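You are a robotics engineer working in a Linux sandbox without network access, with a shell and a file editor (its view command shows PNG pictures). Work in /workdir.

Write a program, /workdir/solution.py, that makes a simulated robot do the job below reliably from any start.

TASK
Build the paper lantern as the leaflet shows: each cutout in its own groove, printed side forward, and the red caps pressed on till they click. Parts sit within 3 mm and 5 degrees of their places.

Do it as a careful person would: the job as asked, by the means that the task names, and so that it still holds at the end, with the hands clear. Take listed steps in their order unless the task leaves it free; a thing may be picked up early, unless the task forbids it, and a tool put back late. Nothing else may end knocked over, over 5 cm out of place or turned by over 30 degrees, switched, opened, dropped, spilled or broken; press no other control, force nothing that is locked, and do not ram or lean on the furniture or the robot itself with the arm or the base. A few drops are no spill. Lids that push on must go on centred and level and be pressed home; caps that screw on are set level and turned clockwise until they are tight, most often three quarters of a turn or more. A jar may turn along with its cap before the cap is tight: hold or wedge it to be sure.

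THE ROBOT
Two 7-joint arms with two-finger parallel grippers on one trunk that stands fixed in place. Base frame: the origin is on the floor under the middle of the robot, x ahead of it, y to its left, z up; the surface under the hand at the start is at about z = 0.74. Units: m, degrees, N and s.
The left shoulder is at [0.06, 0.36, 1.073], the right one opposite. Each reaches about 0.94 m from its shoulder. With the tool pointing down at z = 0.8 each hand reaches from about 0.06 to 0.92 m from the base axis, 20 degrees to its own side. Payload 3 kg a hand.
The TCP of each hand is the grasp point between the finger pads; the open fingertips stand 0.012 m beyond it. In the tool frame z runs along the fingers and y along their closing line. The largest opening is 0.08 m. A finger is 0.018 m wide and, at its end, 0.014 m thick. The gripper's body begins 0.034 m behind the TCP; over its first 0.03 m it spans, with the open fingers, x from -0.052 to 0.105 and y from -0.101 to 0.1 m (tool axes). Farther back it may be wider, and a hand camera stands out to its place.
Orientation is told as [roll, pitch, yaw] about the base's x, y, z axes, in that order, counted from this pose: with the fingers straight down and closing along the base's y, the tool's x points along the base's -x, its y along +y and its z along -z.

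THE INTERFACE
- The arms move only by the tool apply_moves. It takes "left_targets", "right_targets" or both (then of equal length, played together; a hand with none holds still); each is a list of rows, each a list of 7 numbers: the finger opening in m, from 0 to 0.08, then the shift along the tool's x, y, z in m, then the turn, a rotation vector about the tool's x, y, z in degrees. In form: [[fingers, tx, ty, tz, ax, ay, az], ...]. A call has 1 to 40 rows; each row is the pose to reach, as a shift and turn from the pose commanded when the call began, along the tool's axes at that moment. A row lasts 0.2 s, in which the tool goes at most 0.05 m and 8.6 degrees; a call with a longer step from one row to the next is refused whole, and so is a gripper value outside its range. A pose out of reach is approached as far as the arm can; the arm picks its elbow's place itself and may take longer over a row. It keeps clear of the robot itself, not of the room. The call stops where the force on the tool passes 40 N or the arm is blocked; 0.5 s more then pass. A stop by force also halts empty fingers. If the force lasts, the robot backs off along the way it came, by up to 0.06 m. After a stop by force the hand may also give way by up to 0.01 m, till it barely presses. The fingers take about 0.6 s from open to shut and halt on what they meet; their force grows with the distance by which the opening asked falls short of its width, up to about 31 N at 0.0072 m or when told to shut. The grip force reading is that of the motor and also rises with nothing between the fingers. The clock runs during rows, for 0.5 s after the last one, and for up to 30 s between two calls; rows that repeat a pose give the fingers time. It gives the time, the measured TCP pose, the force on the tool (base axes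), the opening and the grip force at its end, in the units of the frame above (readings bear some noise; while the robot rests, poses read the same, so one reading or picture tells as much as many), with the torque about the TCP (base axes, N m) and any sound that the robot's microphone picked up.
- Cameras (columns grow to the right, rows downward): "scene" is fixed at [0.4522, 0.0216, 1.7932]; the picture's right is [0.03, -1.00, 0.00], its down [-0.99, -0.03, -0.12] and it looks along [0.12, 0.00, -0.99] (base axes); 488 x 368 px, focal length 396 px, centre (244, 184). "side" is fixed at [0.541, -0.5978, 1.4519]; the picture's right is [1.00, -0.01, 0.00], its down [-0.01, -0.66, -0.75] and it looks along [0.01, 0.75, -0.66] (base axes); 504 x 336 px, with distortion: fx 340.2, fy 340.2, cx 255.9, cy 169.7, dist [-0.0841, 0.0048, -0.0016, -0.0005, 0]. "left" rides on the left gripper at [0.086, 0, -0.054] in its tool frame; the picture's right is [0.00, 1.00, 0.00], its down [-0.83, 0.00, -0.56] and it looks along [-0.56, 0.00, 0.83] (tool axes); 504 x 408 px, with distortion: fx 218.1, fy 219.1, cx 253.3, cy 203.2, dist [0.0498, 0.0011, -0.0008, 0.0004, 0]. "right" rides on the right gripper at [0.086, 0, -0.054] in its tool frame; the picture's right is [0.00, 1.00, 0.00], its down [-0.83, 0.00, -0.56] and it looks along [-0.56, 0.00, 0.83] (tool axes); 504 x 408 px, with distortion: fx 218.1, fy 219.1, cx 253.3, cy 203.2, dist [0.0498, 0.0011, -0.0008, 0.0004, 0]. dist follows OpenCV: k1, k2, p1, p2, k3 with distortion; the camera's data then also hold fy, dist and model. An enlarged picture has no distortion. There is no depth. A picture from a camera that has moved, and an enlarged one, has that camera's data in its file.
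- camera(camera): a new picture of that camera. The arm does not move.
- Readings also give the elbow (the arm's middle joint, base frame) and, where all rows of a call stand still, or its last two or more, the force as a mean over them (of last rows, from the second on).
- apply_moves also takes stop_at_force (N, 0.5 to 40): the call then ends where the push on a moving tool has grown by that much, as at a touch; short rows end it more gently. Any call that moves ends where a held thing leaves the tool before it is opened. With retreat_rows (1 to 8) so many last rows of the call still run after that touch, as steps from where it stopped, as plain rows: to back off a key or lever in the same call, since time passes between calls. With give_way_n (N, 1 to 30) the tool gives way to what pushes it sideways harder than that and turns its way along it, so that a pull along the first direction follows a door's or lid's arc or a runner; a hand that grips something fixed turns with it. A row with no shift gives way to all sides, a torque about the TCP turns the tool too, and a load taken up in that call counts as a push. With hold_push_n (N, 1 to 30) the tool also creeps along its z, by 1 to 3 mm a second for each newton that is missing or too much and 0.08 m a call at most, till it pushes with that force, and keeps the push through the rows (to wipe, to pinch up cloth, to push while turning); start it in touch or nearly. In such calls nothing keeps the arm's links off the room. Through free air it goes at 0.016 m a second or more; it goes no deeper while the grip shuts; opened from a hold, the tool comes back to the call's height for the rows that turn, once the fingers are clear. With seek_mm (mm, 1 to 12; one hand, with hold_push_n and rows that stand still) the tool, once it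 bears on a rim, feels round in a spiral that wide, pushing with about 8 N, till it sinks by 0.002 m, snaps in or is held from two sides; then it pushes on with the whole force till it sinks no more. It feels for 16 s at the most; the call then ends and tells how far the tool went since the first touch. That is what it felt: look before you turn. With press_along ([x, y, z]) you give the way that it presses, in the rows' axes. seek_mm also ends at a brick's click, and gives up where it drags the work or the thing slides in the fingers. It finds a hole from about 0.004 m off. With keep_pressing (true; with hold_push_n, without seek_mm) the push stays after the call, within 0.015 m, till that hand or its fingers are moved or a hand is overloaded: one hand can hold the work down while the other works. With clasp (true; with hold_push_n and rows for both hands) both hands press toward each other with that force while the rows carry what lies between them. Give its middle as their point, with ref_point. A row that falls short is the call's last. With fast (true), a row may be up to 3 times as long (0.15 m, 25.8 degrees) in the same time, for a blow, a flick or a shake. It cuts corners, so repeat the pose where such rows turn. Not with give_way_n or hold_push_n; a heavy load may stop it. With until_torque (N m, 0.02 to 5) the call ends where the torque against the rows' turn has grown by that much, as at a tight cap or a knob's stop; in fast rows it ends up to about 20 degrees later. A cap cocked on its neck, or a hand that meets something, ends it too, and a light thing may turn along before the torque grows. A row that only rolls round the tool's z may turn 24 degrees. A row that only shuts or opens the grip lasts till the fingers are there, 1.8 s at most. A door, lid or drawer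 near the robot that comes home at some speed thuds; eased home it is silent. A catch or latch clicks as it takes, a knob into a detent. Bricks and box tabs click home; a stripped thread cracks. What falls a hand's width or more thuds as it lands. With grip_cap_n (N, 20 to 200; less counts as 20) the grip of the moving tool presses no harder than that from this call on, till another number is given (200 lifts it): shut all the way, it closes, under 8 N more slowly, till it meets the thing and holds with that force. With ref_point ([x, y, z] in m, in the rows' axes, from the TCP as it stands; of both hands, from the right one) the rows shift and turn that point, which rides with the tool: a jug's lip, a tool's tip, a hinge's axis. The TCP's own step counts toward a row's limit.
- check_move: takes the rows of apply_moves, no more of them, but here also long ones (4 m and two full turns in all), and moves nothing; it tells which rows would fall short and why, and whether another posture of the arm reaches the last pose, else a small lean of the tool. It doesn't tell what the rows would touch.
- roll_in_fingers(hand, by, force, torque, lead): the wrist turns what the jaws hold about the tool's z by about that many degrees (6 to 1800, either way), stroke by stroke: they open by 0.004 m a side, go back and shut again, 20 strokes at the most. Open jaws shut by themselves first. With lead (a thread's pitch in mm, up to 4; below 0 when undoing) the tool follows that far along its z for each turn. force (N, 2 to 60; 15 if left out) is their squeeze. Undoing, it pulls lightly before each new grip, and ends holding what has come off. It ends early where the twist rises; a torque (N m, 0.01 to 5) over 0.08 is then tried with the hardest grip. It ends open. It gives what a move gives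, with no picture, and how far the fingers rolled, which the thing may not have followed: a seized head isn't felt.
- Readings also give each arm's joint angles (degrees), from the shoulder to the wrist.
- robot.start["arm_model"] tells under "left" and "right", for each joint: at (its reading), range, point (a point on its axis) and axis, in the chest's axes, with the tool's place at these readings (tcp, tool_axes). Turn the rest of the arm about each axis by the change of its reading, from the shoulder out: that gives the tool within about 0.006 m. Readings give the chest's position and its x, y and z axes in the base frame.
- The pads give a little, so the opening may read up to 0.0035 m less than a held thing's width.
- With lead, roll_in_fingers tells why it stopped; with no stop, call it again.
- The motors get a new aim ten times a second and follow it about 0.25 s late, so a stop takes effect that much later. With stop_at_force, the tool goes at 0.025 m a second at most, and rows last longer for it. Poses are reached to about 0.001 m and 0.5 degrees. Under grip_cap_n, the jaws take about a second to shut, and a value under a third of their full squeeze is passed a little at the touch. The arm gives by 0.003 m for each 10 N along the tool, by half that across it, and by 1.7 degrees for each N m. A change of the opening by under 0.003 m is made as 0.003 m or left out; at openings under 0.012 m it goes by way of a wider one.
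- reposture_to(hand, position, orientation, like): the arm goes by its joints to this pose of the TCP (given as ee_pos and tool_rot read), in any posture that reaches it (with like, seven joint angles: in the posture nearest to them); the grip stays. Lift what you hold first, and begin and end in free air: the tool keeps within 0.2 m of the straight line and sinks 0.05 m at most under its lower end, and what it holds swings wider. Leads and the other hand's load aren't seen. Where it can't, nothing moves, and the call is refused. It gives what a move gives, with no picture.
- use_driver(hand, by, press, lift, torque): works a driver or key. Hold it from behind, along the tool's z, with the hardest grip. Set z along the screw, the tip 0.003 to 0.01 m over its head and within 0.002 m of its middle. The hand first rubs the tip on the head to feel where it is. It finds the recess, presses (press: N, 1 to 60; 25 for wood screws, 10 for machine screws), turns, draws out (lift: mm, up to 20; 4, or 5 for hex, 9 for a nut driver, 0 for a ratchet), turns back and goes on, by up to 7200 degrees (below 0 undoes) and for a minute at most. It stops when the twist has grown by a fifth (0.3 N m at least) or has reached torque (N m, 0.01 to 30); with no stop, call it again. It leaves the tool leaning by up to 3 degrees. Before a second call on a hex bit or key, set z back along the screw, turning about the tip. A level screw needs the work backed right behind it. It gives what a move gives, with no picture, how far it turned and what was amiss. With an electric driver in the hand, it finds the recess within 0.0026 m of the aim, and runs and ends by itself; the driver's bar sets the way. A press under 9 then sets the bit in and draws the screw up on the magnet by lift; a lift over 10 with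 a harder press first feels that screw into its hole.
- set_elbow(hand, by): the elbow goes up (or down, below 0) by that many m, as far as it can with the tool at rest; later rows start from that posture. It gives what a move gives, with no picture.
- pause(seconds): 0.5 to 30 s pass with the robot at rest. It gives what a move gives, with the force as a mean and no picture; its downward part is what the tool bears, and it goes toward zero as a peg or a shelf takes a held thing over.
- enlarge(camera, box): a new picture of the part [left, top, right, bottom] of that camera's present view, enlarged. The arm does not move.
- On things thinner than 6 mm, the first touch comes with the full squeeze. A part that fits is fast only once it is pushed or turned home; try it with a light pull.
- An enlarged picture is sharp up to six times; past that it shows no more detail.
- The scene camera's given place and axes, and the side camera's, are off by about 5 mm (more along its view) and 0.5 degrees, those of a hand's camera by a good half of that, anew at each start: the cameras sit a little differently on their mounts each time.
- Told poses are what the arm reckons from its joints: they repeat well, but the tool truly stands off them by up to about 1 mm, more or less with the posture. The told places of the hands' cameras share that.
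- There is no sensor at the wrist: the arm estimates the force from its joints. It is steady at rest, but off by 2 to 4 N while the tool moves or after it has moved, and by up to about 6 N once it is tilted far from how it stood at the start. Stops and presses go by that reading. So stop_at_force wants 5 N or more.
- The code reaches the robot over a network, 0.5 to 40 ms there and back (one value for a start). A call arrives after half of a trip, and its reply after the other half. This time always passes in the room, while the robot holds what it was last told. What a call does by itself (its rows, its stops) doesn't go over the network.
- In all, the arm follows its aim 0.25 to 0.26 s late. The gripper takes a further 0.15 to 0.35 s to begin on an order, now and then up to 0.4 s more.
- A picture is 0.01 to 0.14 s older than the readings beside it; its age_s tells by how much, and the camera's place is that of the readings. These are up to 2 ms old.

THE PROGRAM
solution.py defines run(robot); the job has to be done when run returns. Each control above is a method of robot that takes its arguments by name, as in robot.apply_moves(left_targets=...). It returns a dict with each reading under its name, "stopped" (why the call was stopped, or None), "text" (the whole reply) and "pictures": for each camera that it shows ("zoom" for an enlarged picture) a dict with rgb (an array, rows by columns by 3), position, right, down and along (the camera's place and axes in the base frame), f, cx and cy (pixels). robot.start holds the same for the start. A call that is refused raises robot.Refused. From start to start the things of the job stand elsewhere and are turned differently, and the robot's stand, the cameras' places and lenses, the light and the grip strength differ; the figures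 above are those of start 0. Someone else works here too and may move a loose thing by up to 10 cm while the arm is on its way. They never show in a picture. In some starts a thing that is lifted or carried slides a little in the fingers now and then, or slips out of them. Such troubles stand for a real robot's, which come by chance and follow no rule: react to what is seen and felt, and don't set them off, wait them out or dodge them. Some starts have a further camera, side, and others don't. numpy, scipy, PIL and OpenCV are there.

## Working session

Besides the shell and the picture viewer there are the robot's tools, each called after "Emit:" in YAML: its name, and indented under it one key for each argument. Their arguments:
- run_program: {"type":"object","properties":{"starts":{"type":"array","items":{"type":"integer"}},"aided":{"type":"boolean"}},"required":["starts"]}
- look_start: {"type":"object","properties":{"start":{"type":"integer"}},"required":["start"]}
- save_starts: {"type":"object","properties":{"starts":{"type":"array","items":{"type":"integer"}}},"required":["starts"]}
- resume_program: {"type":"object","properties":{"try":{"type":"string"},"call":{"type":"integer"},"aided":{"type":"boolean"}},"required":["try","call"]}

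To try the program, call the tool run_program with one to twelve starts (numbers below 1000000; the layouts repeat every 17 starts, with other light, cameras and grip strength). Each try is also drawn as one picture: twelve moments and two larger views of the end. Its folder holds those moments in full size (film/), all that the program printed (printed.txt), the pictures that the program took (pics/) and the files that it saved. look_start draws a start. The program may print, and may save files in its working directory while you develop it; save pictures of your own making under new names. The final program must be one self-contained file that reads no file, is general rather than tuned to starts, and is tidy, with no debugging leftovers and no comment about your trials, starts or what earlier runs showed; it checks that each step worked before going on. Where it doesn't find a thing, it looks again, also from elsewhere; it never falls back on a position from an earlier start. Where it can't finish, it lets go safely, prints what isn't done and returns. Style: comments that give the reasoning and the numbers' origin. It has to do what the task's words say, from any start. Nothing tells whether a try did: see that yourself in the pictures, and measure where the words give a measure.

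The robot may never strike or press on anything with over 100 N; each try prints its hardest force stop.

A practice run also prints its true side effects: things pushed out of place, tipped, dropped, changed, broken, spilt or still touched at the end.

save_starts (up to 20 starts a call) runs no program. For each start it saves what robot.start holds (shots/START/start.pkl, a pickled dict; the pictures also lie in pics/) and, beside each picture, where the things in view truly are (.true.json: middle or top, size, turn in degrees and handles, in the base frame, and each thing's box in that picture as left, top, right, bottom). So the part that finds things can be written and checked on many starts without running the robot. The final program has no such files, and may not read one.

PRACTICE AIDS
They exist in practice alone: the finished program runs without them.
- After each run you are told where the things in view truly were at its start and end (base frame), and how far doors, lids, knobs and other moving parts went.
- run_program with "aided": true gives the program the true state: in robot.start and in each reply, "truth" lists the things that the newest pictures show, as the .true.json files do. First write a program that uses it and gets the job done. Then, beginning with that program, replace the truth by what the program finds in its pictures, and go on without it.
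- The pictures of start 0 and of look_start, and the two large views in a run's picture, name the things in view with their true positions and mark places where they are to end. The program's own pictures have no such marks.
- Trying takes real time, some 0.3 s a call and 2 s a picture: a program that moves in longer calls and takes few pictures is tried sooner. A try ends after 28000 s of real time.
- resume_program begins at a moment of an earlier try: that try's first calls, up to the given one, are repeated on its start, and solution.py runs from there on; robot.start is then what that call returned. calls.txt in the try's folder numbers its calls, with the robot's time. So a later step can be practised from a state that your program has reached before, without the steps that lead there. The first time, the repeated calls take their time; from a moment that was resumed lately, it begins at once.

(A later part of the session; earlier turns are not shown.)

Emit:
run_program:
  starts: [159,160,161,162,163,164,165,166,167,168,169,170]

```text
start 159: the program ran to its end; ended at 771 s after 431 calls; force stops 0; side effects: none; picture: runs/045_start159/film.png
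truly, at the start (base frame, m): lantern frame middle [0.6, 0.103, 0.815], turned 12.0 degrees; gate cutout middle [0.785, -0.15, 0.806], turned -90.0 degrees; fir cutout middle [0.745, 0.29, 0.806], turned -90.0 degrees; village cutout middle [0.825, -0.15, 0.806], turned -90.0 degrees; forest cutout middle [0.825, 0.29, 0.806], turned -90.0 degrees; mountain cutout middle [0.745, -0.15, 0.806], turned -90.0 degrees; star cutout middle [0.787, 0.29, 0.806], turned -90.0 degrees; diffuser sheet middle [0.865, 0.29, 0.806], turned -90.0 degrees; roof frame middle [0.556, 0.315, 0.761], turned 9.0 degrees; battery tealight middle [0.493, -0.074, 0.759], turned -54.0 degrees; battery tealight middle [0.47, -0.147, 0.759], turned -172.0 degrees; pin cap middle [0.569, -0.068, 0.75], turned -47.0 degrees; pin cap middle [0.764, -0.273, 0.758], turned -31.0 degrees
truly, at the end (base frame, m): lantern frame middle [0.6, 0.103, 0.815], turned 12.0 degrees; gate cutout middle [0.615, 0.031, 0.814], turned 12.0 degrees; fir cutout middle [0.612, 0.046, 0.814], turned 12.0 degrees; village cutout middle [0.609, 0.06, 0.814], turned 12.0 degrees; forest cutout middle [0.605, 0.075, 0.814], turned 12.0 degrees; mountain cutout middle [0.603, 0.09, 0.814], turned 12.0 degrees; star cutout middle [0.6, 0.104, 0.814], turned 12.0 degrees; diffuser sheet middle [0.597, 0.119, 0.814], turned 12.0 degrees; roof frame middle [0.606, 0.075, 0.882], turned 12.0 degrees; battery tealight middle [0.547, 0.153, 0.781], turned -1.0 degrees; battery tealight middle [0.63, 0.17, 0.781], turned -169.0 degrees; pin cap middle [0.525, 0.058, 0.883], turned -35.0 degrees; pin cap middle [0.687, 0.092, 0.883], turned 2.0 degrees; napkin middle [0.443, -0.669, 0.761], its own corners [[0.454,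 -0.624, 0.74], [0.497, -0.715, 0.747], [0.377, -0.782, 0.74], [0.33, -0.616, 0.74]], 35% lying open
A setback: the tealight isn't where it was.
A setback: the tealight slipped out of the fingers.
A setback: the tealight had to be set down to be taken anew.
A setback: the roof slipped out of the fingers.
The lantern is built.

start 160: the program ran to its end; ended at 508 s after 321 calls; force stops 0; side effects: none; picture: runs/045_start160/film.png
truly, at the start (base frame, m): lantern frame middle [0.568, 0.041, 0.815], turned 13.0 degrees; gate cutout middle [0.735, -0.2, 0.806], turned -90.0 degrees; fir cutout middle [0.695, 0.24, 0.806], turned -90.0 degrees; village cutout middle [0.775, -0.2, 0.806], turned -90.0 degrees; forest cutout middle [0.775, 0.24, 0.806], turned -90.0 degrees; mountain cutout middle [0.695, -0.2, 0.806], turned -90.0 degrees; star cutout middle [0.737, 0.24, 0.806], turned -90.0 degrees; diffuser sheet middle [0.815, 0.24, 0.806], turned -90.0 degrees; roof frame middle [0.55, 0.32, 0.763], turned -34.0 degrees; battery tealight middle [0.596, -0.211, 0.767], turned 110.0 degrees; battery tealight middle [0.516, -0.196, 0.764], turned -102.0 degrees; pin cap middle [0.611, -0.317, 0.758], turned 144.0 degrees; pin cap middle [0.654, -0.26, 0.758], turned -129.0 degrees; card stand middle [0.755, 0.24, 0.764], turned -90.0 degrees; card stand middle [0.735, -0.2, 0.764], turned -90.0 degrees; project board middle [0.69, 0.02, 0.744], turned -90.0 degrees
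truly, at the end (base frame, m): lantern frame middle [0.568, 0.041, 0.815], turned 13.0 degrees; gate cutout middle [0.585, -0.031, 0.814], turned 13.0 degrees; fir cutout middle [0.58, -0.016, 0.814], turned 13.0 degrees; village cutout middle [0.578, -0.002, 0.814], turned 13.0 degrees; forest cutout middle [0.575, 0.013, 0.814], turned 13.0 degrees; mountain cutout middle [0.571, 0.027, 0.814], turned 13.0 degrees; star cutout middle [0.567, 0.042, 0.814], turned 13.0 degrees; diffuser sheet middle [0.564, 0.057, 0.814], turned 13.0 degrees; roof frame middle [0.573, 0.013, 0.882], turned 12.0 degrees; battery tealight middle [0.514, 0.089, 0.781], turned -167.0 degrees; battery tealight middle [0.596, 0.108, 0.781], turned 112.0 degrees; pin cap middle [0.655, 0.031, 0.883], turned 178.0 degrees; pin cap middle [0.493, -0.005, 0.883], turned -67.0 degrees
The lantern is built.

start 161: the program ran to its end; ended at 531 s after 343 calls; force stops 0; side effects: none; picture: runs/045_start161/film.png
truly, at the start (base frame, m): lantern frame middle [0.642, 0.12, 0.815], turned -90.0 degrees; gate cutout middle [0.735, -0.1, 0.806], turned -90.0 degrees; fir cutout middle [0.695, 0.34, 0.806], turned -90.0 degrees; village cutout middle [0.775, -0.1, 0.806], turned -90.0 degrees; forest cutout middle [0.775, 0.34, 0.806], turned -90.0 degrees; mountain cutout middle [0.695, -0.1, 0.806], turned -90.0 degrees; star cutout middle [0.737, 0.34, 0.806], turned -90.0 degrees; diffuser sheet middle [0.815, 0.34, 0.806], turned -90.0 degrees; roof frame middle [0.507, 0.363, 0.762], turned -15.0 degrees; battery tealight middle [0.59, -0.213, 0.767], turned 59.0 degrees; battery tealight middle [0.457, -0.003, 0.759], turned 157.0 degrees; pin cap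 middle [0.463, -0.063, 0.75], turned -67.0 degrees; pin cap middle [0.708, -0.227, 0.758], turned -160.0 degrees; card stand middle [0.735, -0.1, 0.764], turned -90.0 degrees; card stand middle [0.755, 0.34, 0.764], turned -90.0 degrees; project board middle [0.69, 0.12, 0.744], turned -90.0 degrees
truly, at the end (base frame, m): lantern frame middle [0.642, 0.12, 0.815], turned -90.0 degrees; gate cutout middle [0.568, 0.12, 0.814], turned -90.0 degrees; fir cutout middle [0.583, 0.121, 0.814], turned -90.0 degrees; village cutout middle [0.598, 0.12, 0.814], turned -90.0 degrees; forest cutout middle [0.613, 0.121, 0.814], turned -90.0 degrees; mountain cutout middle [0.628, 0.121, 0.814], turned -90.0 degrees; star cutout middle [0.643, 0.12, 0.814], turned -90.0 degrees; diffuser sheet middle [0.658, 0.12, 0.814], turned -90.0 degrees; roof frame middle [0.614, 0.12, 0.882], turned -90.0 degrees; battery tealight middle [0.701, 0.078, 0.781], turned 83.0 degrees; battery tealight middle [0.701, 0.162, 0.781], turned 173.0 degrees; pin cap middle [0.613, 0.203, 0.883], turned -37.0 degrees; pin cap middle [0.613, 0.037, 0.883], turned -140.0 degrees; napkin middle [0.393, -0.619, 0.761], its own corners [[0.404, -0.574, 0.74], [0.447, -0.665, 0.747], [0.327, -0.732, 0.74], [0.28, -0.566, 0.74]], 35% lying open
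A setback: the roof slipped out of the fingers.
The lantern is built.

start 162: the program ran to its end; ended at 492 s after 319 calls; force stops 0; side effects: none; picture: runs/045_start162/film.png
truly, at the start (base frame, m): lantern frame middle [0.595, 0.12, 0.815], turned -19.0 degrees; gate cutout middle [0.735, -0.1, 0.806], turned -90.0 degrees; fir cutout middle [0.695, 0.34, 0.806], turned -90.0 degrees; village cutout middle [0.775, -0.1, 0.806], turned -90.0 degrees; forest cutout middle [0.775, 0.34, 0.806], turned -90.0 degrees; mountain cutout middle [0.695, -0.1, 0.806], turned -90.0 degrees; star cutout middle [0.737, 0.34, 0.806], turned -90.0 degrees; diffuser sheet middle [0.815, 0.34, 0.806], turned -90.0 degrees; roof frame middle [0.502, 0.377, 0.761], turned -75.0 degrees; battery tealight middle [0.573, -0.029, 0.767], turned 112.0 degrees; battery tealight middle [0.392, -0.001, 0.759], turned 44.0 degrees; pin cap middle [0.442, -0.101, 0.75], turned 163.0 degrees; pin cap middle [0.676, -0.2, 0.758], turned -173.0 degrees; card stand middle [0.755, 0.34, 0.764], turned -90.0 degrees; card stand middle [0.735, -0.1, 0.764], turned -90.0 degrees; project board middle [0.69, 0.12, 0.744], turned -90.0 degrees
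truly, at the end (base frame, m): lantern frame middle [0.595, 0.12, 0.815], turned -19.0 degrees; gate cutout middle [0.57, 0.05, 0.814], turned -19.0 degrees; fir cutout middle [0.574, 0.064, 0.814], turned -19.0 degrees; village cutout middle [0.581, 0.078, 0.814], turned -19.0 degrees; forest cutout middle [0.585, 0.093, 0.814], turned -19.0 degrees; mountain cutout middle [0.59, 0.106, 0.814], turned -19.0 degrees; star cutout middle [0.596, 0.12, 0.814], turned -19.0 degrees; diffuser sheet middle [0.6, 0.135, 0.814], turned -19.0 degrees; roof frame middle [0.585, 0.092, 0.882], turned 160.0 degrees; battery tealight middle [0.655, 0.162, 0.781], turned -77.0 degrees; battery tealight middle [0.576, 0.189, 0.781], turned 135.0 degrees; pin cap middle [0.507, 0.12, 0.883], turned -177.0 degrees; pin cap middle [0.664, 0.065, 0.883], turned -154.0 degrees
The lantern is built.

start 163: the program ran to its end; ended at 515 s after 328 calls; force stops 0; side effects: none; picture: runs/045_start163/film.png
truly, at the start (base frame, m): lantern frame middle [0.692, 0.12, 0.815], turned -90.0 degrees; gate cutout middle [0.785, -0.1, 0.806], turned -90.0 degrees; fir cutout middle [0.745, 0.34, 0.806], turned -90.0 degrees; village cutout middle [0.825, -0.1, 0.806], turned -90.0 degrees; forest cutout middle [0.825, 0.34, 0.806], turned -90.0 degrees; mountain cutout middle [0.745, -0.1, 0.806], turned -90.0 degrees; star cutout middle [0.787, 0.34, 0.806], turned -90.0 degrees; diffuser sheet middle [0.865, 0.34, 0.806], turned -90.0 degrees; roof frame middle [0.566, 0.349, 0.762], turned -154.0 degrees; battery tealight middle [0.472, -0.048, 0.759], turned -124.0 degrees; battery tealight middle [0.64, -0.069, 0.767], turned 146.0 degrees; pin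 cap middle [0.476, -0.182, 0.75], turned -9.0 degrees; pin cap middle [0.736, -0.268, 0.758], turned -101.0 degrees; project board middle [0.74, 0.12, 0.744], turned -90.0 degrees; card stand middle [0.805, 0.34, 0.764], turned -90.0 degrees; card stand middle [0.785, -0.1, 0.764], turned -90.0 degrees
truly, at the end (base frame, m): lantern frame middle [0.692, 0.12, 0.815], turned -90.0 degrees; gate cutout middle [0.618, 0.12, 0.814], turned -90.0 degrees; fir cutout middle [0.633, 0.12, 0.814], turned -90.0 degrees; village cutout middle [0.648, 0.12, 0.814], turned -90.0 degrees; forest cutout middle [0.663, 0.121, 0.814], turned -90.0 degrees; mountain cutout middle [0.678, 0.12, 0.814], turned -90.0 degrees; star cutout middle [0.693, 0.12, 0.814], turned -90.0 degrees; diffuser sheet middle [0.708, 0.12, 0.814], turned -90.0 degrees; roof frame middle [0.664, 0.12, 0.882], turned -90.0 degrees; battery tealight middle [0.751, 0.162, 0.781], turned -104.0 degrees; battery tealight middle [0.752, 0.078, 0.781], turned -3.0 degrees; pin cap middle [0.663, 0.203, 0.883], turned 32.0 degrees; pin cap middle [0.663, 0.037, 0.883], turned -71.0 degrees; napkin middle [0.443, -0.619, 0.761], its own corners [[0.454, -0.574, 0.74], [0.497, -0.665, 0.747], [0.377, -0.732, 0.74], [0.33, -0.566, 0.74]], 35% lying open
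The lantern is built.

start 164: the program ran to its end; ended at 591 s after 344 calls; force stops 0; side effects: none; picture: runs/045_start164/film.png
truly, at the start (base frame, m): lantern frame middle [0.545, 0.254, 0.815], turned 103.0 degrees; gate cutout middle [0.742, -0.05, 0.806], turned -90.0 degrees; fir cutout middle [0.703, 0.39, 0.806], turned -90.0 degrees; village cutout middle [0.782, -0.05, 0.806], turned -90.0 degrees; forest cutout middle [0.783, 0.39, 0.806], turned -90.0 degrees; mountain cutout middle [0.702, -0.05, 0.806], turned -90.0 degrees; star cutout middle [0.745, 0.39, 0.806], turned -90.0 degrees; diffuser sheet middle [0.823, 0.39, 0.806], turned -90.0 degrees; roof frame middle [0.56, 0.459, 0.763], turned 15.0 degrees; battery tealight middle [0.59, 0.052, 0.767], turned 167.0 degrees; battery tealight middle [0.561, -0.018, 0.767], turned 10.0 degrees; pin cap middle [0.561, -0.067, 0.758], turned 12.0 degrees; pin cap middle [0.746, -0.151, 0.758], turned 21.0 degrees; card stand middle [0.763, 0.39, 0.764], turned -90.0 degrees; project board middle [0.697, 0.17, 0.744], turned -90.0 degrees; card stand middle [0.742, -0.05, 0.764], turned -90.0 degrees
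truly, at the end (base frame, m): lantern frame middle [0.546, 0.255, 0.815], turned 103.0 degrees; gate cutout middle [0.618, 0.271, 0.814], turned 103.0 degrees; fir cutout middle [0.603, 0.268, 0.814], turned 103.0 degrees; village cutout middle [0.589, 0.265, 0.814], turned 103.0 degrees; forest cutout middle [0.574, 0.261, 0.814], turned 103.0 degrees; mountain cutout middle [0.559, 0.258, 0.814], turned 103.0 degrees; star cutout middle [0.545, 0.255, 0.814], turned 103.0 degrees; diffuser sheet middle [0.53, 0.25, 0.814], turned 103.0 degrees; roof frame middle [0.574, 0.261, 0.882], turned 103.0 degrees; battery tealight middle [0.497, 0.201, 0.781], turned -180.0 degrees; battery tealight middle [0.479, 0.283, 0.781], turned 134.0 degrees; pin cap middle [0.555, 0.342, 0.883], turned 55.0 degrees; pin cap middle [0.593, 0.18, 0.883], turned 44.0 degrees; napkin middle [0.393, -0.569, 0.761], its own corners [[0.404, -0.524, 0.74], [0.447, -0.615, 0.747], [0.327, -0.682, 0.74], [0.28, -0.516, 0.74]], 35% lying open
A setback: the tealight isn't where it was.
The lantern is built.

start 165: the program ran to its end; ended at 545 s after 361 calls; force stops 0; side effects: none; picture: runs/045_start165/film.png
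truly, at the start (base frame, m): lantern frame middle [0.642, 0.17, 0.815], turned -90.0 degrees; gate cutout middle [0.735, -0.05, 0.806], turned -90.0 degrees; fir cutout middle [0.695, 0.39, 0.806], turned -90.0 degrees; village cutout middle [0.775, -0.05, 0.806], turned -90.0 degrees; forest cutout middle [0.775, 0.39, 0.806], turned -90.0 degrees; mountain cutout middle [0.695, -0.05, 0.806], turned -90.0 degrees; star cutout middle [0.737, 0.39, 0.806], turned -90.0 degrees; diffuser sheet middle [0.815, 0.39, 0.806], turned -90.0 degrees; roof frame middle [0.552, 0.435, 0.763], turned -105.0 degrees; battery tealight middle [0.62, -0.004, 0.767], turned -54.0 degrees; battery tealight middle [0.539, -0.052, 0.767], turned 58.0 degrees; pin cap middle [0.444, -0.027, 0.75], turned -49.0 degrees; pin cap middle [0.696, -0.189, 0.758], turned -145.0 degrees; card stand middle [0.735, -0.05, 0.764], turned -90.0 degrees; project board middle [0.69, 0.17, 0.744], turned -90.0 degrees
truly, at the end (base frame, m): lantern frame middle [0.642, 0.171, 0.815], turned -90.0 degrees; gate cutout middle [0.567, 0.17, 0.814], turned -90.0 degrees; fir cutout middle [0.583, 0.169, 0.814], turned -90.0 degrees; village cutout middle [0.598, 0.17, 0.814], turned -89.0 degrees; forest cutout middle [0.612, 0.171, 0.814], turned -90.0 degrees; mountain cutout middle [0.628, 0.171, 0.814], turned -90.0 degrees; star cutout middle [0.642, 0.171, 0.814], turned -90.0 degrees; diffuser sheet middle [0.658, 0.171, 0.814], turned -90.0 degrees; roof frame middle [0.613, 0.17, 0.882], turned -90.0 degrees; battery tealight middle [0.701, 0.129, 0.781], turned 177.0 degrees; battery tealight middle [0.7, 0.212, 0.781], turned 68.0 degrees; pin cap middle [0.612, 0.253, 0.883], turned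 -23.0 degrees; pin cap middle [0.613, 0.087, 0.883], turned -125.0 degrees; napkin middle [0.393, -0.569, 0.761], its own corners [[0.404, -0.524, 0.74], [0.447, -0.615, 0.747], [0.327, -0.682, 0.74], [0.28, -0.516, 0.74]], 35% lying open
A setback: the roof slipped out of the fingers.
The lantern is built.

start 166: the program ran to its end; ended at 522 s after 326 calls; force stops 0; side effects: none; picture: runs/045_start166/film.png
truly, at the start (base frame, m): lantern frame middle [0.596, 0.118, 0.815], turned 167.0 degrees; gate cutout middle [0.785, -0.15, 0.806], turned -90.0 degrees; fir cutout middle [0.745, 0.29, 0.806], turned -90.0 degrees; village cutout middle [0.825, -0.15, 0.806], turned -90.0 degrees; forest cutout middle [0.825, 0.29, 0.806], turned -90.0 degrees; mountain cutout middle [0.745, -0.15, 0.806], turned -90.0 degrees; star cutout middle [0.787, 0.29, 0.806], turned -90.0 degrees; diffuser sheet middle [0.865, 0.29, 0.806], turned -90.0 degrees; roof frame middle [0.563, 0.349, 0.762], turned 136.0 degrees; battery tealight middle [0.515, -0.152, 0.759], turned -104.0 degrees; battery tealight middle [0.611, -0.268, 0.767], turned -17.0 degrees; pin cap middle [0.609, -0.07, 0.758], turned -9.0 degrees; pin cap middle [0.796, -0.294, 0.758], turned 148.0 degrees; card stand middle [0.785, -0.15, 0.764], turned -90.0 degrees; card stand middle [0.805, 0.29, 0.764], turned -90.0 degrees
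truly, at the end (base frame, m): lantern frame middle [0.596, 0.118, 0.815], turned 167.0 degrees; gate cutout middle [0.612, 0.191, 0.814], turned 167.0 degrees; fir cutout middle [0.61, 0.176, 0.814], turned 167.0 degrees; village cutout middle [0.606, 0.161, 0.814], turned 167.0 degrees; forest cutout middle [0.603, 0.146, 0.814], turned 167.0 degrees; mountain cutout middle [0.599, 0.132, 0.814], turned 167.0 degrees; star cutout middle [0.597, 0.117, 0.814], turned 167.0 degrees; diffuser sheet middle [0.593, 0.102, 0.814], turned 167.0 degrees; roof frame middle [0.603, 0.147, 0.882], turned -13.0 degrees; battery tealight middle [0.542, 0.07, 0.781], turned -107.0 degrees; battery tealight middle [0.624, 0.052, 0.781], turned -60.0 degrees; pin cap middle [0.683, 0.128, 0.883], turned 8.0 degrees; pin cap middle [0.522, 0.165, 0.883], turned -165.0 degrees; napkin middle [0.443, -0.669, 0.761], its own corners [[0.453, -0.625, 0.74], [0.496, -0.715, 0.747], [0.377, -0.782, 0.74], [0.33, -0.616, 0.74]], 35% lying open
The lantern is built.

start 167: the program ran to its end; ended at 510 s after 335 calls; force stops 0; side effects: none; picture: runs/045_start167/film.png
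truly, at the start (base frame, m): lantern frame middle [0.642, 0.068, 0.815], turned -89.0 degrees; gate cutout middle [0.737, -0.151, 0.806], turned -89.0 degrees; fir cutout middle [0.692, 0.288, 0.806], turned -89.0 degrees; village cutout middle [0.777, -0.151, 0.806], turned -89.0 degrees; forest cutout middle [0.772, 0.289, 0.806], turned -89.0 degrees; mountain cutout middle [0.697, -0.152, 0.806], turned -89.0 degrees; star cutout middle [0.734, 0.289, 0.806], turned -89.0 degrees; diffuser sheet middle [0.812, 0.289, 0.806], turned -89.0 degrees; roof frame middle [0.519, 0.303, 0.762], turned -175.0 degrees; battery tealight middle [0.559, -0.086, 0.767], turned -83.0 degrees; battery tealight middle [0.454, -0.172, 0.759], turned 151.0 degrees; pin cap middle [0.536, -0.171, 0.758], turned -111.0 degrees; pin cap middle [0.692, -0.301, 0.758], turned -95.0 degrees; card stand middle [0.737, -0.151, 0.764], turned -89.0 degrees; project board middle [0.69, 0.068, 0.744], turned -89.0 degrees; card stand middle [0.752, 0.289, 0.764], turned -89.0 degrees
truly, at the end (base frame, m): lantern frame middle [0.642, 0.068, 0.815], turned -89.0 degrees; gate cutout middle [0.568, 0.067, 0.814], turned -90.0 degrees; fir cutout middle [0.583, 0.068, 0.814], turned -90.0 degrees; village cutout middle [0.598, 0.067, 0.814], turned -89.0 degrees; forest cutout middle [0.613, 0.068, 0.814], turned -89.0 degrees; mountain cutout middle [0.628, 0.068, 0.814], turned -89.0 degrees; star cutout middle [0.643, 0.067, 0.814], turned -90.0 degrees; diffuser sheet middle [0.658, 0.068, 0.814], turned -89.0 degrees; roof frame middle [0.613, 0.067, 0.882], turned 91.0 degrees; battery tealight middle [0.701, 0.111, 0.781], turned -82.0 degrees; battery tealight middle [0.702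, 0.027, 0.781], turned 172.0 degrees; pin cap middle [0.614, -0.016, 0.883], turned -103.0 degrees; pin cap middle [0.612, 0.15, 0.883], turned -59.0 degrees
A setback: the fir caught 81 mm short of its seat.
The lantern is built.

start 168: the program ran to its end; ended at 674 s after 398 calls; force stops 0; side effects: none; picture: runs/045_start168/film.png
truly, at the start (base frame, m): lantern frame middle [0.642, 0.12, 0.815], turned -90.0 degrees; gate cutout middle [0.735, -0.1, 0.806], turned -90.0 degrees; fir cutout middle [0.695, 0.34, 0.806], turned -90.0 degrees; village cutout middle [0.775, -0.1, 0.806], turned -90.0 degrees; forest cutout middle [0.775, 0.34, 0.806], turned -90.0 degrees; mountain cutout middle [0.695, -0.1, 0.806], turned -90.0 degrees; star cutout middle [0.737, 0.34, 0.806], turned -90.0 degrees; diffuser sheet middle [0.815, 0.34, 0.806], turned -90.0 degrees; roof frame middle [0.546, 0.39, 0.763], turned -116.0 degrees; battery tealight middle [0.607, -0.09, 0.767], turned -102.0 degrees; battery tealight middle [0.516, -0.167, 0.764], turned 28.0 degrees; pin cap middle [0.517, -0.098, 0.75], turned 105.0 degrees; pin cap middle [0.727, -0.213, 0.758], turned 143.0 degrees; card stand middle [0.735, -0.1, 0.764], turned -90.0 degrees; project board middle [0.69, 0.12, 0.744], turned -90.0 degrees; card stand middle [0.755, 0.34, 0.764], turned -90.0 degrees
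truly, at the end (base frame, m): lantern frame middle [0.642, 0.12, 0.815], turned -90.0 degrees; gate cutout middle [0.568, 0.12, 0.814], turned -90.0 degrees; fir cutout middle [0.583, 0.121, 0.814], turned -90.0 degrees; village cutout middle [0.598, 0.12, 0.814], turned -90.0 degrees; forest cutout middle [0.613, 0.121, 0.814], turned -90.0 degrees; mountain cutout middle [0.628, 0.12, 0.814], turned -90.0 degrees; star cutout middle [0.643, 0.12, 0.814], turned -90.0 degrees; diffuser sheet middle [0.659, 0.12, 0.814], turned -90.0 degrees; roof frame middle [0.614, 0.121, 0.882], turned -90.0 degrees; battery tealight middle [0.701, 0.078, 0.781], turned 158.0 degrees; battery tealight middle [0.702, 0.161, 0.781], turned 164.0 degrees; pin cap middle [0.613, 0.203, 0.883], turned 141.0 degrees; pin cap middle [0.613, 0.037, 0.883], turned 161.0 degrees
A setback: the tealight slipped out of the fingers.
A setback: the star slipped out of the fingers.
A setback: the cap isn't where it was.
The lantern is built.

start 169: the program ran to its end; ended at 486 s after 317 calls; force stops 0; side effects: none; picture: runs/045_start169/film.png
truly, at the start (base frame, m): lantern frame middle [0.579, 0.107, 0.815], turned -86.0 degrees; gate cutout middle [0.735, -0.1, 0.806], turned -90.0 degrees; fir cutout middle [0.695, 0.34, 0.806], turned -90.0 degrees; village cutout middle [0.775, -0.1, 0.806], turned -90.0 degrees; forest cutout middle [0.775, 0.34, 0.806], turned -90.0 degrees; mountain cutout middle [0.695, -0.1, 0.806], turned -90.0 degrees; star cutout middle [0.737, 0.34, 0.806], turned -90.0 degrees; diffuser sheet middle [0.815, 0.34, 0.806], turned -90.0 degrees; roof frame middle [0.547, 0.341, 0.763], turned 118.0 degrees; battery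 tealight middle [0.534, -0.08, 0.767], turned -97.0 degrees; battery tealight middle [0.467, -0.205, 0.759], turned -82.0 degrees; pin cap middle [0.548, -0.034, 0.758], turned 32.0 degrees; pin cap middle [0.652, -0.233, 0.758], turned -149.0 degrees; card stand middle [0.755, 0.34, 0.764], turned -90.0 degrees; project board middle [0.69, 0.12, 0.744], turned -90.0 degrees; card stand middle [0.735, -0.1, 0.764], turned -90.0 degrees
truly, at the end (base frame, m): lantern frame middle [0.579, 0.107, 0.815], turned -86.0 degrees; gate cutout middle [0.506, 0.102, 0.814], turned -86.0 degrees; fir cutout middle [0.52, 0.103, 0.814], turned -86.0 degrees; village cutout middle [0.535, 0.105, 0.814], turned -86.0 degrees; forest cutout middle [0.55, 0.106, 0.814], turned -86.0 degrees; mountain cutout middle [0.565, 0.106, 0.814], turned -86.0 degrees; star cutout middle [0.58, 0.108, 0.814], turned -86.0 degrees; diffuser sheet middle [0.595, 0.109, 0.814], turned -86.0 degrees; roof frame middle [0.55, 0.105, 0.882], turned 94.0 degrees; battery tealight middle [0.636, 0.153, 0.781], turned 127.0 degrees; battery tealight middle [0.641, 0.071, 0.781], turned -58.0 degrees; pin cap middle [0.556, 0.023, 0.883], turned 18.0 degrees; pin cap middle [0.544, 0.188, 0.883], turned -114.0 degrees; napkin middle [0.393, -0.619, 0.761], its own corners [[0.403, -0.575, 0.74], [0.446, -0.665, 0.747], [0.327, -0.732, 0.74], [0.28, -0.566, 0.74]], 35% lying open
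The lantern is built.

start 170: the program ran to its end; ended at 473 s after 316 calls; force stops 0; side effects: none; picture: runs/045_start170/film.png
truly, at the start (base frame, m): lantern frame middle [0.642, 0.12, 0.815], turned -90.0 degrees; gate cutout middle [0.735, -0.1, 0.806], turned -90.0 degrees; fir cutout middle [0.695, 0.34, 0.806], turned -90.0 degrees; village cutout middle [0.775, -0.1, 0.806], turned -90.0 degrees; forest cutout middle [0.775, 0.34, 0.806], turned -90.0 degrees; mountain cutout middle [0.695, -0.1, 0.806], turned -90.0 degrees; star cutout middle [0.737, 0.34, 0.806], turned -90.0 degrees; diffuser sheet middle [0.815, 0.34, 0.806], turned -90.0 degrees; roof frame middle [0.534, 0.344, 0.763], turned 159.0 degrees; battery tealight middle [0.537, -0.193, 0.767], turned -117.0 degrees; battery tealight middle [0.6, -0.16, 0.767], turned 60.0 degrees; pin cap middle [0.549, -0.063, 0.758], turned -24.0 degrees; pin cap middle [0.699, -0.225, 0.758], turned 92.0 degrees; card stand middle [0.735, -0.1, 0.764], turned -90.0 degrees; card stand middle [0.755, 0.34, 0.764], turned -90.0 degrees; project board middle [0.69, 0.12, 0.744], turned -90.0 degrees
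truly, at the end (base frame, m): lantern frame middle [0.642, 0.12, 0.815], turned -90.0 degrees; gate cutout middle [0.568, 0.12, 0.814], turned -90.0 degrees; fir cutout middle [0.583, 0.121, 0.814], turned -90.0 degrees; village cutout middle [0.598, 0.12, 0.814], turned -90.0 degrees; forest cutout middle [0.613, 0.121, 0.814], turned -90.0 degrees; mountain cutout middle [0.628, 0.12, 0.814], turned -90.0 degrees; star cutout middle [0.643, 0.119, 0.814], turned -90.0 degrees; diffuser sheet middle [0.658, 0.121, 0.814], turned -90.0 degrees; roof frame middle [0.613, 0.12, 0.882], turned -90.0 degrees; battery tealight middle [0.701, 0.162, 0.781], turned -107.0 degrees; battery tealight middle [0.701, 0.077, 0.781], turned -31.0 degrees; pin cap middle [0.613, 0.203, 0.883], turned -14.0 degrees; pin cap middle [0.613, 0.037, 0.883], turned 110.0 degrees; napkin middle [0.393, -0.619, 0.761], its own corners [[0.403, -0.575, 0.74], [0.446, -0.665, 0.747], [0.327, -0.732, 0.74], [0.28, -0.566, 0.74]], 35% lying open
The lantern is built.
```

```bash
cd /workdir; python dev/sumry.py 045 2>/dev/null | cut -c1-170 | grep -v "^==\|end cpu" | head -40; ls runs/045_start168/film | tail -4; cat src/00_head.py src/20_parts.py
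```

```text
 61 112.9 TROUBLE the tealight isn't where it was
111 213.5  -> [521.1 -44.8 935.7] F [-0.6 0.8 0.6] w 0.0 g 21 heard: thud | stopped in row 7 (right hand): the held thing left the tool
112 214.6 TROUBLE the tealight slipped out of the fingers
127 244.7 plan tealight right grasp [-5.9 5.0 7.9] lean 105 width 36.9 odd True tool tilt 34 cpu 15.0
138 289.8 standing_place [497.8 -190.4 766.2][110.9 -92.5 46.1] tool tilt 45 part tilt 60 cpu 5.1
147 312.0 TROUBLE the tealight had to be set down to be taken anew
351 645.6 TROUBLE the roof slipped out of the fingers
263 405.2 TROUBLE the roof slipped out of the fingers
 59 111.5 TROUBLE the tealight isn't where it was
233 356.0 show_card left
236 364.8  -> [421.6 -200.5 1148.4] F [0.1 -0.8 -0.7] w 79.5 g 0 right hand out of reach, approached as far as the arm can: row 1
281 426.6 TROUBLE the roof slipped out of the fingers
231 362.4 TROUBLE the fir caught 81 mm short of its seat
 74 133.4 TROUBLE the tealight slipped out of the fingers
163 296.7  -> [677.5 218.2 1005.5] F [1.5 1.0 0.3] w 0.0 g 29 heard: thud | stopped in row 4 (left hand): the held thing left the tool
164 297.6 TROUBLE the star slipped out of the fingers
359 597.3 TROUBLE the cap isn't where it was
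08_356s.png
09_464s.png
10_572s.png
11_674s.png
"""Build the paper lantern in the leaflet's order: two tealights into their rings, seven cutouts into their
grooves from the back to the front, the roof onto its pins, and two red caps pressed on till they click.

The hands' cameras do all the seeing. Every thing has a model made of convex solids, whose edges are fitted
to the pictures; a part that was dropped or moved is first found again by its colour. The grooves leave
about half a millimetre of play, less than the cameras' error, so the cameras are calibrated on the frame,
and a held part is measured in the same pictures as the place where it goes.

Each part is looked at before it is taken, in the fingers, and in its place. A step that fails raises
Trouble, and Builder.install goes on from what is then seen and felt.
"""

import collections
import contextlib
import dataclasses
import functools
import itertools

import cv2
import numpy as np
from scipy import fft, ndimage
from scipy.optimize import linear_sum_assignment
from scipy.spatial.transform import Rotation
# ----------------------------------------------------------------------------------------------
# The kit and the hand. All sizes (mm) were measured in enlarged pictures taken from several sides
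# ----------------------------------------------------------------------------------------------

TABLE = 0.74           # m, as the robot's description gives it
MAT_HEIGHT = 8.0

# The frame's axes: origin under the middle between the pins, x along the cards, y to the back.
FLOOR, RING_TOP, WALL_TOP, PIN_TOP = 14.0, 20.0, 118.9, 134.0
PIN_X, RING_X, RING_Y, GROOVE_PITCH = 83.0, 42.0, 88.0, 15.0
# A card's axes: origin in the middle of its lower edge, x along it, y to its unprinted back.
CARD_HEIGHT, CARD_HALF = 104.0, 75.0
STAND_FLOOR, STAND_TOP, SLOT_PITCH = 6.0, 31.7, 40.0
ROOF_PLATE = 7.0

# The leaflet's steps 3 to 9, which fill the grooves from the back to the front.
CARD_ORDER = ("diffuser", "star", "mountain", "forest", "village", "fir", "gate")

# The cutouts' windows as (x, z), seen from the printed side. The diffuser has none.
WINDOWS = {
    "star": [(-66, 90), (-66, 14), (66, 14), (66, 90), (46, 90), (50, 81), (48, 74), (40, 74), (38, 81), (42, 90),
             (-6, 90), (-6, 81), (1, 79), (-2, 68), (-14, 68), (-17, 79), (-10, 81), (-10, 90)],
    "mountain": [(-66, 90), (-66, 51), (-32, 72), (-3, 51), (24, 68), (66, 48), (66, 90)],
    "forest": [(-66, 90), (-66, 42), (-19, 38), (-12, 64), (-5, 37), (18, 38), (25, 63), (32, 39), (48, 42),
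               (56, 72), (64, 43), (66, 43), (66, 90)],
    "village": [(-66, 90), (-66, 23), (-3, 27), (-3, 43), (8, 55), (19, 43), (19, 28), (34, 29), (34, 53), (42, 61),
                (50, 53), (50, 29), (66, 29), (66, 90)],
    "fir": [(-66, 90), (-66, 24), (-61, 24), (-46, 75), (-31, 21), (-22, 49), (-13, 18), (37, 15), (66, 19), (66, 90)],
    "gate": [(-37, 90), (-56, 82), (-66, 66), (-66, 13), (27, 13), (27, 22), (66, 22), (66, 66), (56, 82), (37, 90)],
}


def in_window(name, x, z):
    """How far (mm) a point of a card's plane lies inside its window; below 0 if it doesn't."""
    if name not in WINDOWS:
        return -np.inf
    return cv2.pointPolygonTest(np.array(WINDOWS[name], np.float32), (float(x), float(z)), True)


def rib(x0, x1, y0, y1, z0, z1, bevels, depth):
    """A post whose top is bevelled toward -y and +y, to lead a card in."""
    return Solid([rectangle(x0, x1, y0, y1, z0), rectangle(x0, x1, y0, y1, z1 - depth),
                  rectangle(x0, x1, y0 + bevels[0], y1 - bevels[1], z1)])


def frame_shape(ribs):
    solids, lines = [box(-92.7, 92.7, -56.9, 114.6, 0, FLOOR - 0.4)], []    # less its bevels
    for s in (-1, 1):
        solids.append(box(s * 75.9, s * 89.7, -54.9, 54.9, FLOOR - 0.4, WALL_TOP))
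        solids.append(lathe([(3, WALL_TOP), (3, 131.3), (1.8, PIN_TOP)], s * PIN_X, sides=16))
        lines += circle(s * RING_X, RING_Y, RING_TOP, 19.4) + circle(s * RING_X, RING_Y, RING_TOP, 22.55)
        for k in range(ribs):    # eight ribs leave seven grooves, 3.2 wide and 7.1 at the mouth
            y = (k - 3.5) * GROOVE_PITCH
            solids.append(rib(s * 70, s * 75.9, max(y - 5.9, -54.9), min(y + 5.9, 54.9), FLOOR - 0.4, WALL_TOP,
                              (1.95 * (k > 0), 1.95 * (k < 7)), 3.2))
    solids += [lathe([(22.5, FLOOR), (22.5, RING_TOP - 0.2)], s * RING_X, RING_Y, 12, False) for s in (-1, 1)]
    return Shape(solids, lines)


def roof_shape():
    solids = [box(s * 72.1, s * 93, -56.9, 56.9, 0, ROOF_PLATE) for s in (-1, 1)]
    solids += [box(-72.1, 72.1, s * 49.1, s * 56.9, 0, ROOF_PLATE) for s in (-1, 1)]
    solids += [box(-14.9, 14.9, -49.1, 49.1, 0, ROOF_PLATE), lathe([(13, ROOF_PLATE), (13, 28.3), (12.6, 30)])]
    return Shape(solids, circle(-PIN_X, 0, ROOF_PLATE, 3.8) + circle(PIN_X, 0, ROOF_PLATE, 3.8))


def slot_places(count):
    """Where a stand holds its cards, in its own axes (which are a card's)."""
    return [pose((0, (k - (count - 1) / 2) * SLOT_PITCH * MM, STAND_FLOOR * MM)) for k in range(count)]


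def stand_shape(count):
    """A plate with two rows of posts. The slots are 3.1 wide, and 5.8 at the mouth."""
    end = count * SLOT_PITCH / 2 - 4
    cuts = [-end] + [T[1, 3] / MM + d for T in slot_places(count) for d in (-1.55, 1.55)] + [end]
    posts = [rib(s * 47.9, s * 59.8, a, b, STAND_FLOOR, STAND_TOP, (1.35 * (a > -end), 1.35 * (b < end)), 2.7)
             for s in (-1, 1) for a, b in zip(cuts[::2], cuts[1::2])]
    return Shape([box(-59.8, 59.8, -end, end, 0, STAND_FLOOR)] + posts)


FRAME = frame_shape(8)
ROOF = roof_shape()
ROOFED_FRAME = joined([(frame_shape(0), np.eye(4)), (ROOF, pose((0, 0, WALL_TOP * MM)))])    # the ribs lie in shadow
STANDS = {count: stand_shape(count) for count in (3, 4)}
CARD = Shape([box(-CARD_HALF, CARD_HALF, -1.03, 1.03, 0, CARD_HEIGHT)])
TEALIGHT = Shape([lathe([(17.4, 0), (18.46, 1.1), (18.46, 19.7), (17.6, 20.5)]),
                  lathe([(2.6, 20.5), (4.4, 26.4), (3.15, 33.4), (0.7, 39.1)], sides=16)], creased=False)
CAP = Shape([lathe([(9, 0), (9, 14.1), (8, 16.3), (6.8, 18.3), (4.7, 19.5), (2, 20)], sides=24)])
MAT = Shape([box(-390, 390, -160, 160, 0, MAT_HEIGHT)])

FINGERTIP = 12.0    # beyond the TCP


@functools.lru_cache(maxsize=None)
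def gripper_shape(half):
    """Fingers (opened by `half` each) and palm: what the hand's own camera sees of it."""
    solids = [Solid([rectangle(-21, 21, -96, 96, -34), rectangle(-25, 25, -105, 105, -45),
                     rectangle(-27, 27, -105, 105, -126)], False)]
    for s in (-1, 1):
        def across(x, y0, y1, z):
            return rectangle(-x, x, s * (half + y0), s * (half + y1), z)
        solids += [Solid([across(9, 0, 14, FINGERTIP), across(9, 0, 14, -5.3)], False),
                   Solid([across(9, 7.5, 15.3, -5.3), across(10.5, 17.5, 26.5, -24)], False),
                   Solid([across(10.5, 10.5, 26.5, -23), across(10.5, 10.5, 26.5, -34)], False)]
    return Shape(solids)


def slab(profile, half):
    """A solid with this profile of (x, z), so far to either side along y."""
    return Solid([[(x, y, z) for x, z in profile] for y in (-half, half)])


# The rest of the hand: the box at its back, the camera with its stalk, and the wrist's last links with their handle.
HAND_REST = Shape([box(-54, -28, -17, 17, -83, -43), slab([(73, -65), (97, -47), (113, -68), (90, -87)], 15),
                   slab([(20, -86), (78, -64), (82, -78), (24, -100)], 6),
                   lathe([(50, -280), (50, -90)], sides=12), box(-27, 27, -95, 95, -160, -126)])


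def finger_back(side):
    """The edges of the back of the finger on this side (1 or -1 along y), when it holds a card."""
    marks = [((-5, 15, FINGERTIP), (5, 15, FINGERTIP)), ((-7, 15, -5.3), (7, 15, -5.3))]
    for s in (-1, 1):
        marks += [((s * 9, 15, -4), (s * 9, 15, 8)), ((s * 9.1, 17, -6.5), (s * 10.1, 24, -18))]
    return Shape(lines=np.array(marks) * (1, side, 1))


def finger_marks(half):
    """Clean edges of the pads and fingers, which show where the camera truly sits on the hand."""
    marks = [((8.9, 9.09, -3), (8.9, 9.09, 8)), ((8.9, 13.99, -3), (8.9, 13.99, 8)),
             ((7.5, 3, 10.82), (7.5, 11, 10.82)), ((-8.9, 2.5, -5.23), (-8.9, 6, -5.23)),
             ((-7, 7.81, -5.36), (7, 7.81, -5.36)), ((8.9, 2.5, -5.36), (8.9, 6, -5.36)),
             ((9, 16.14, -7), (10, 22.45, -18))]
    return Shape(lines=np.vstack([(np.array(marks) + (0, half, 0)) * (1, s, 1) for s in (-1, 1)]))
```

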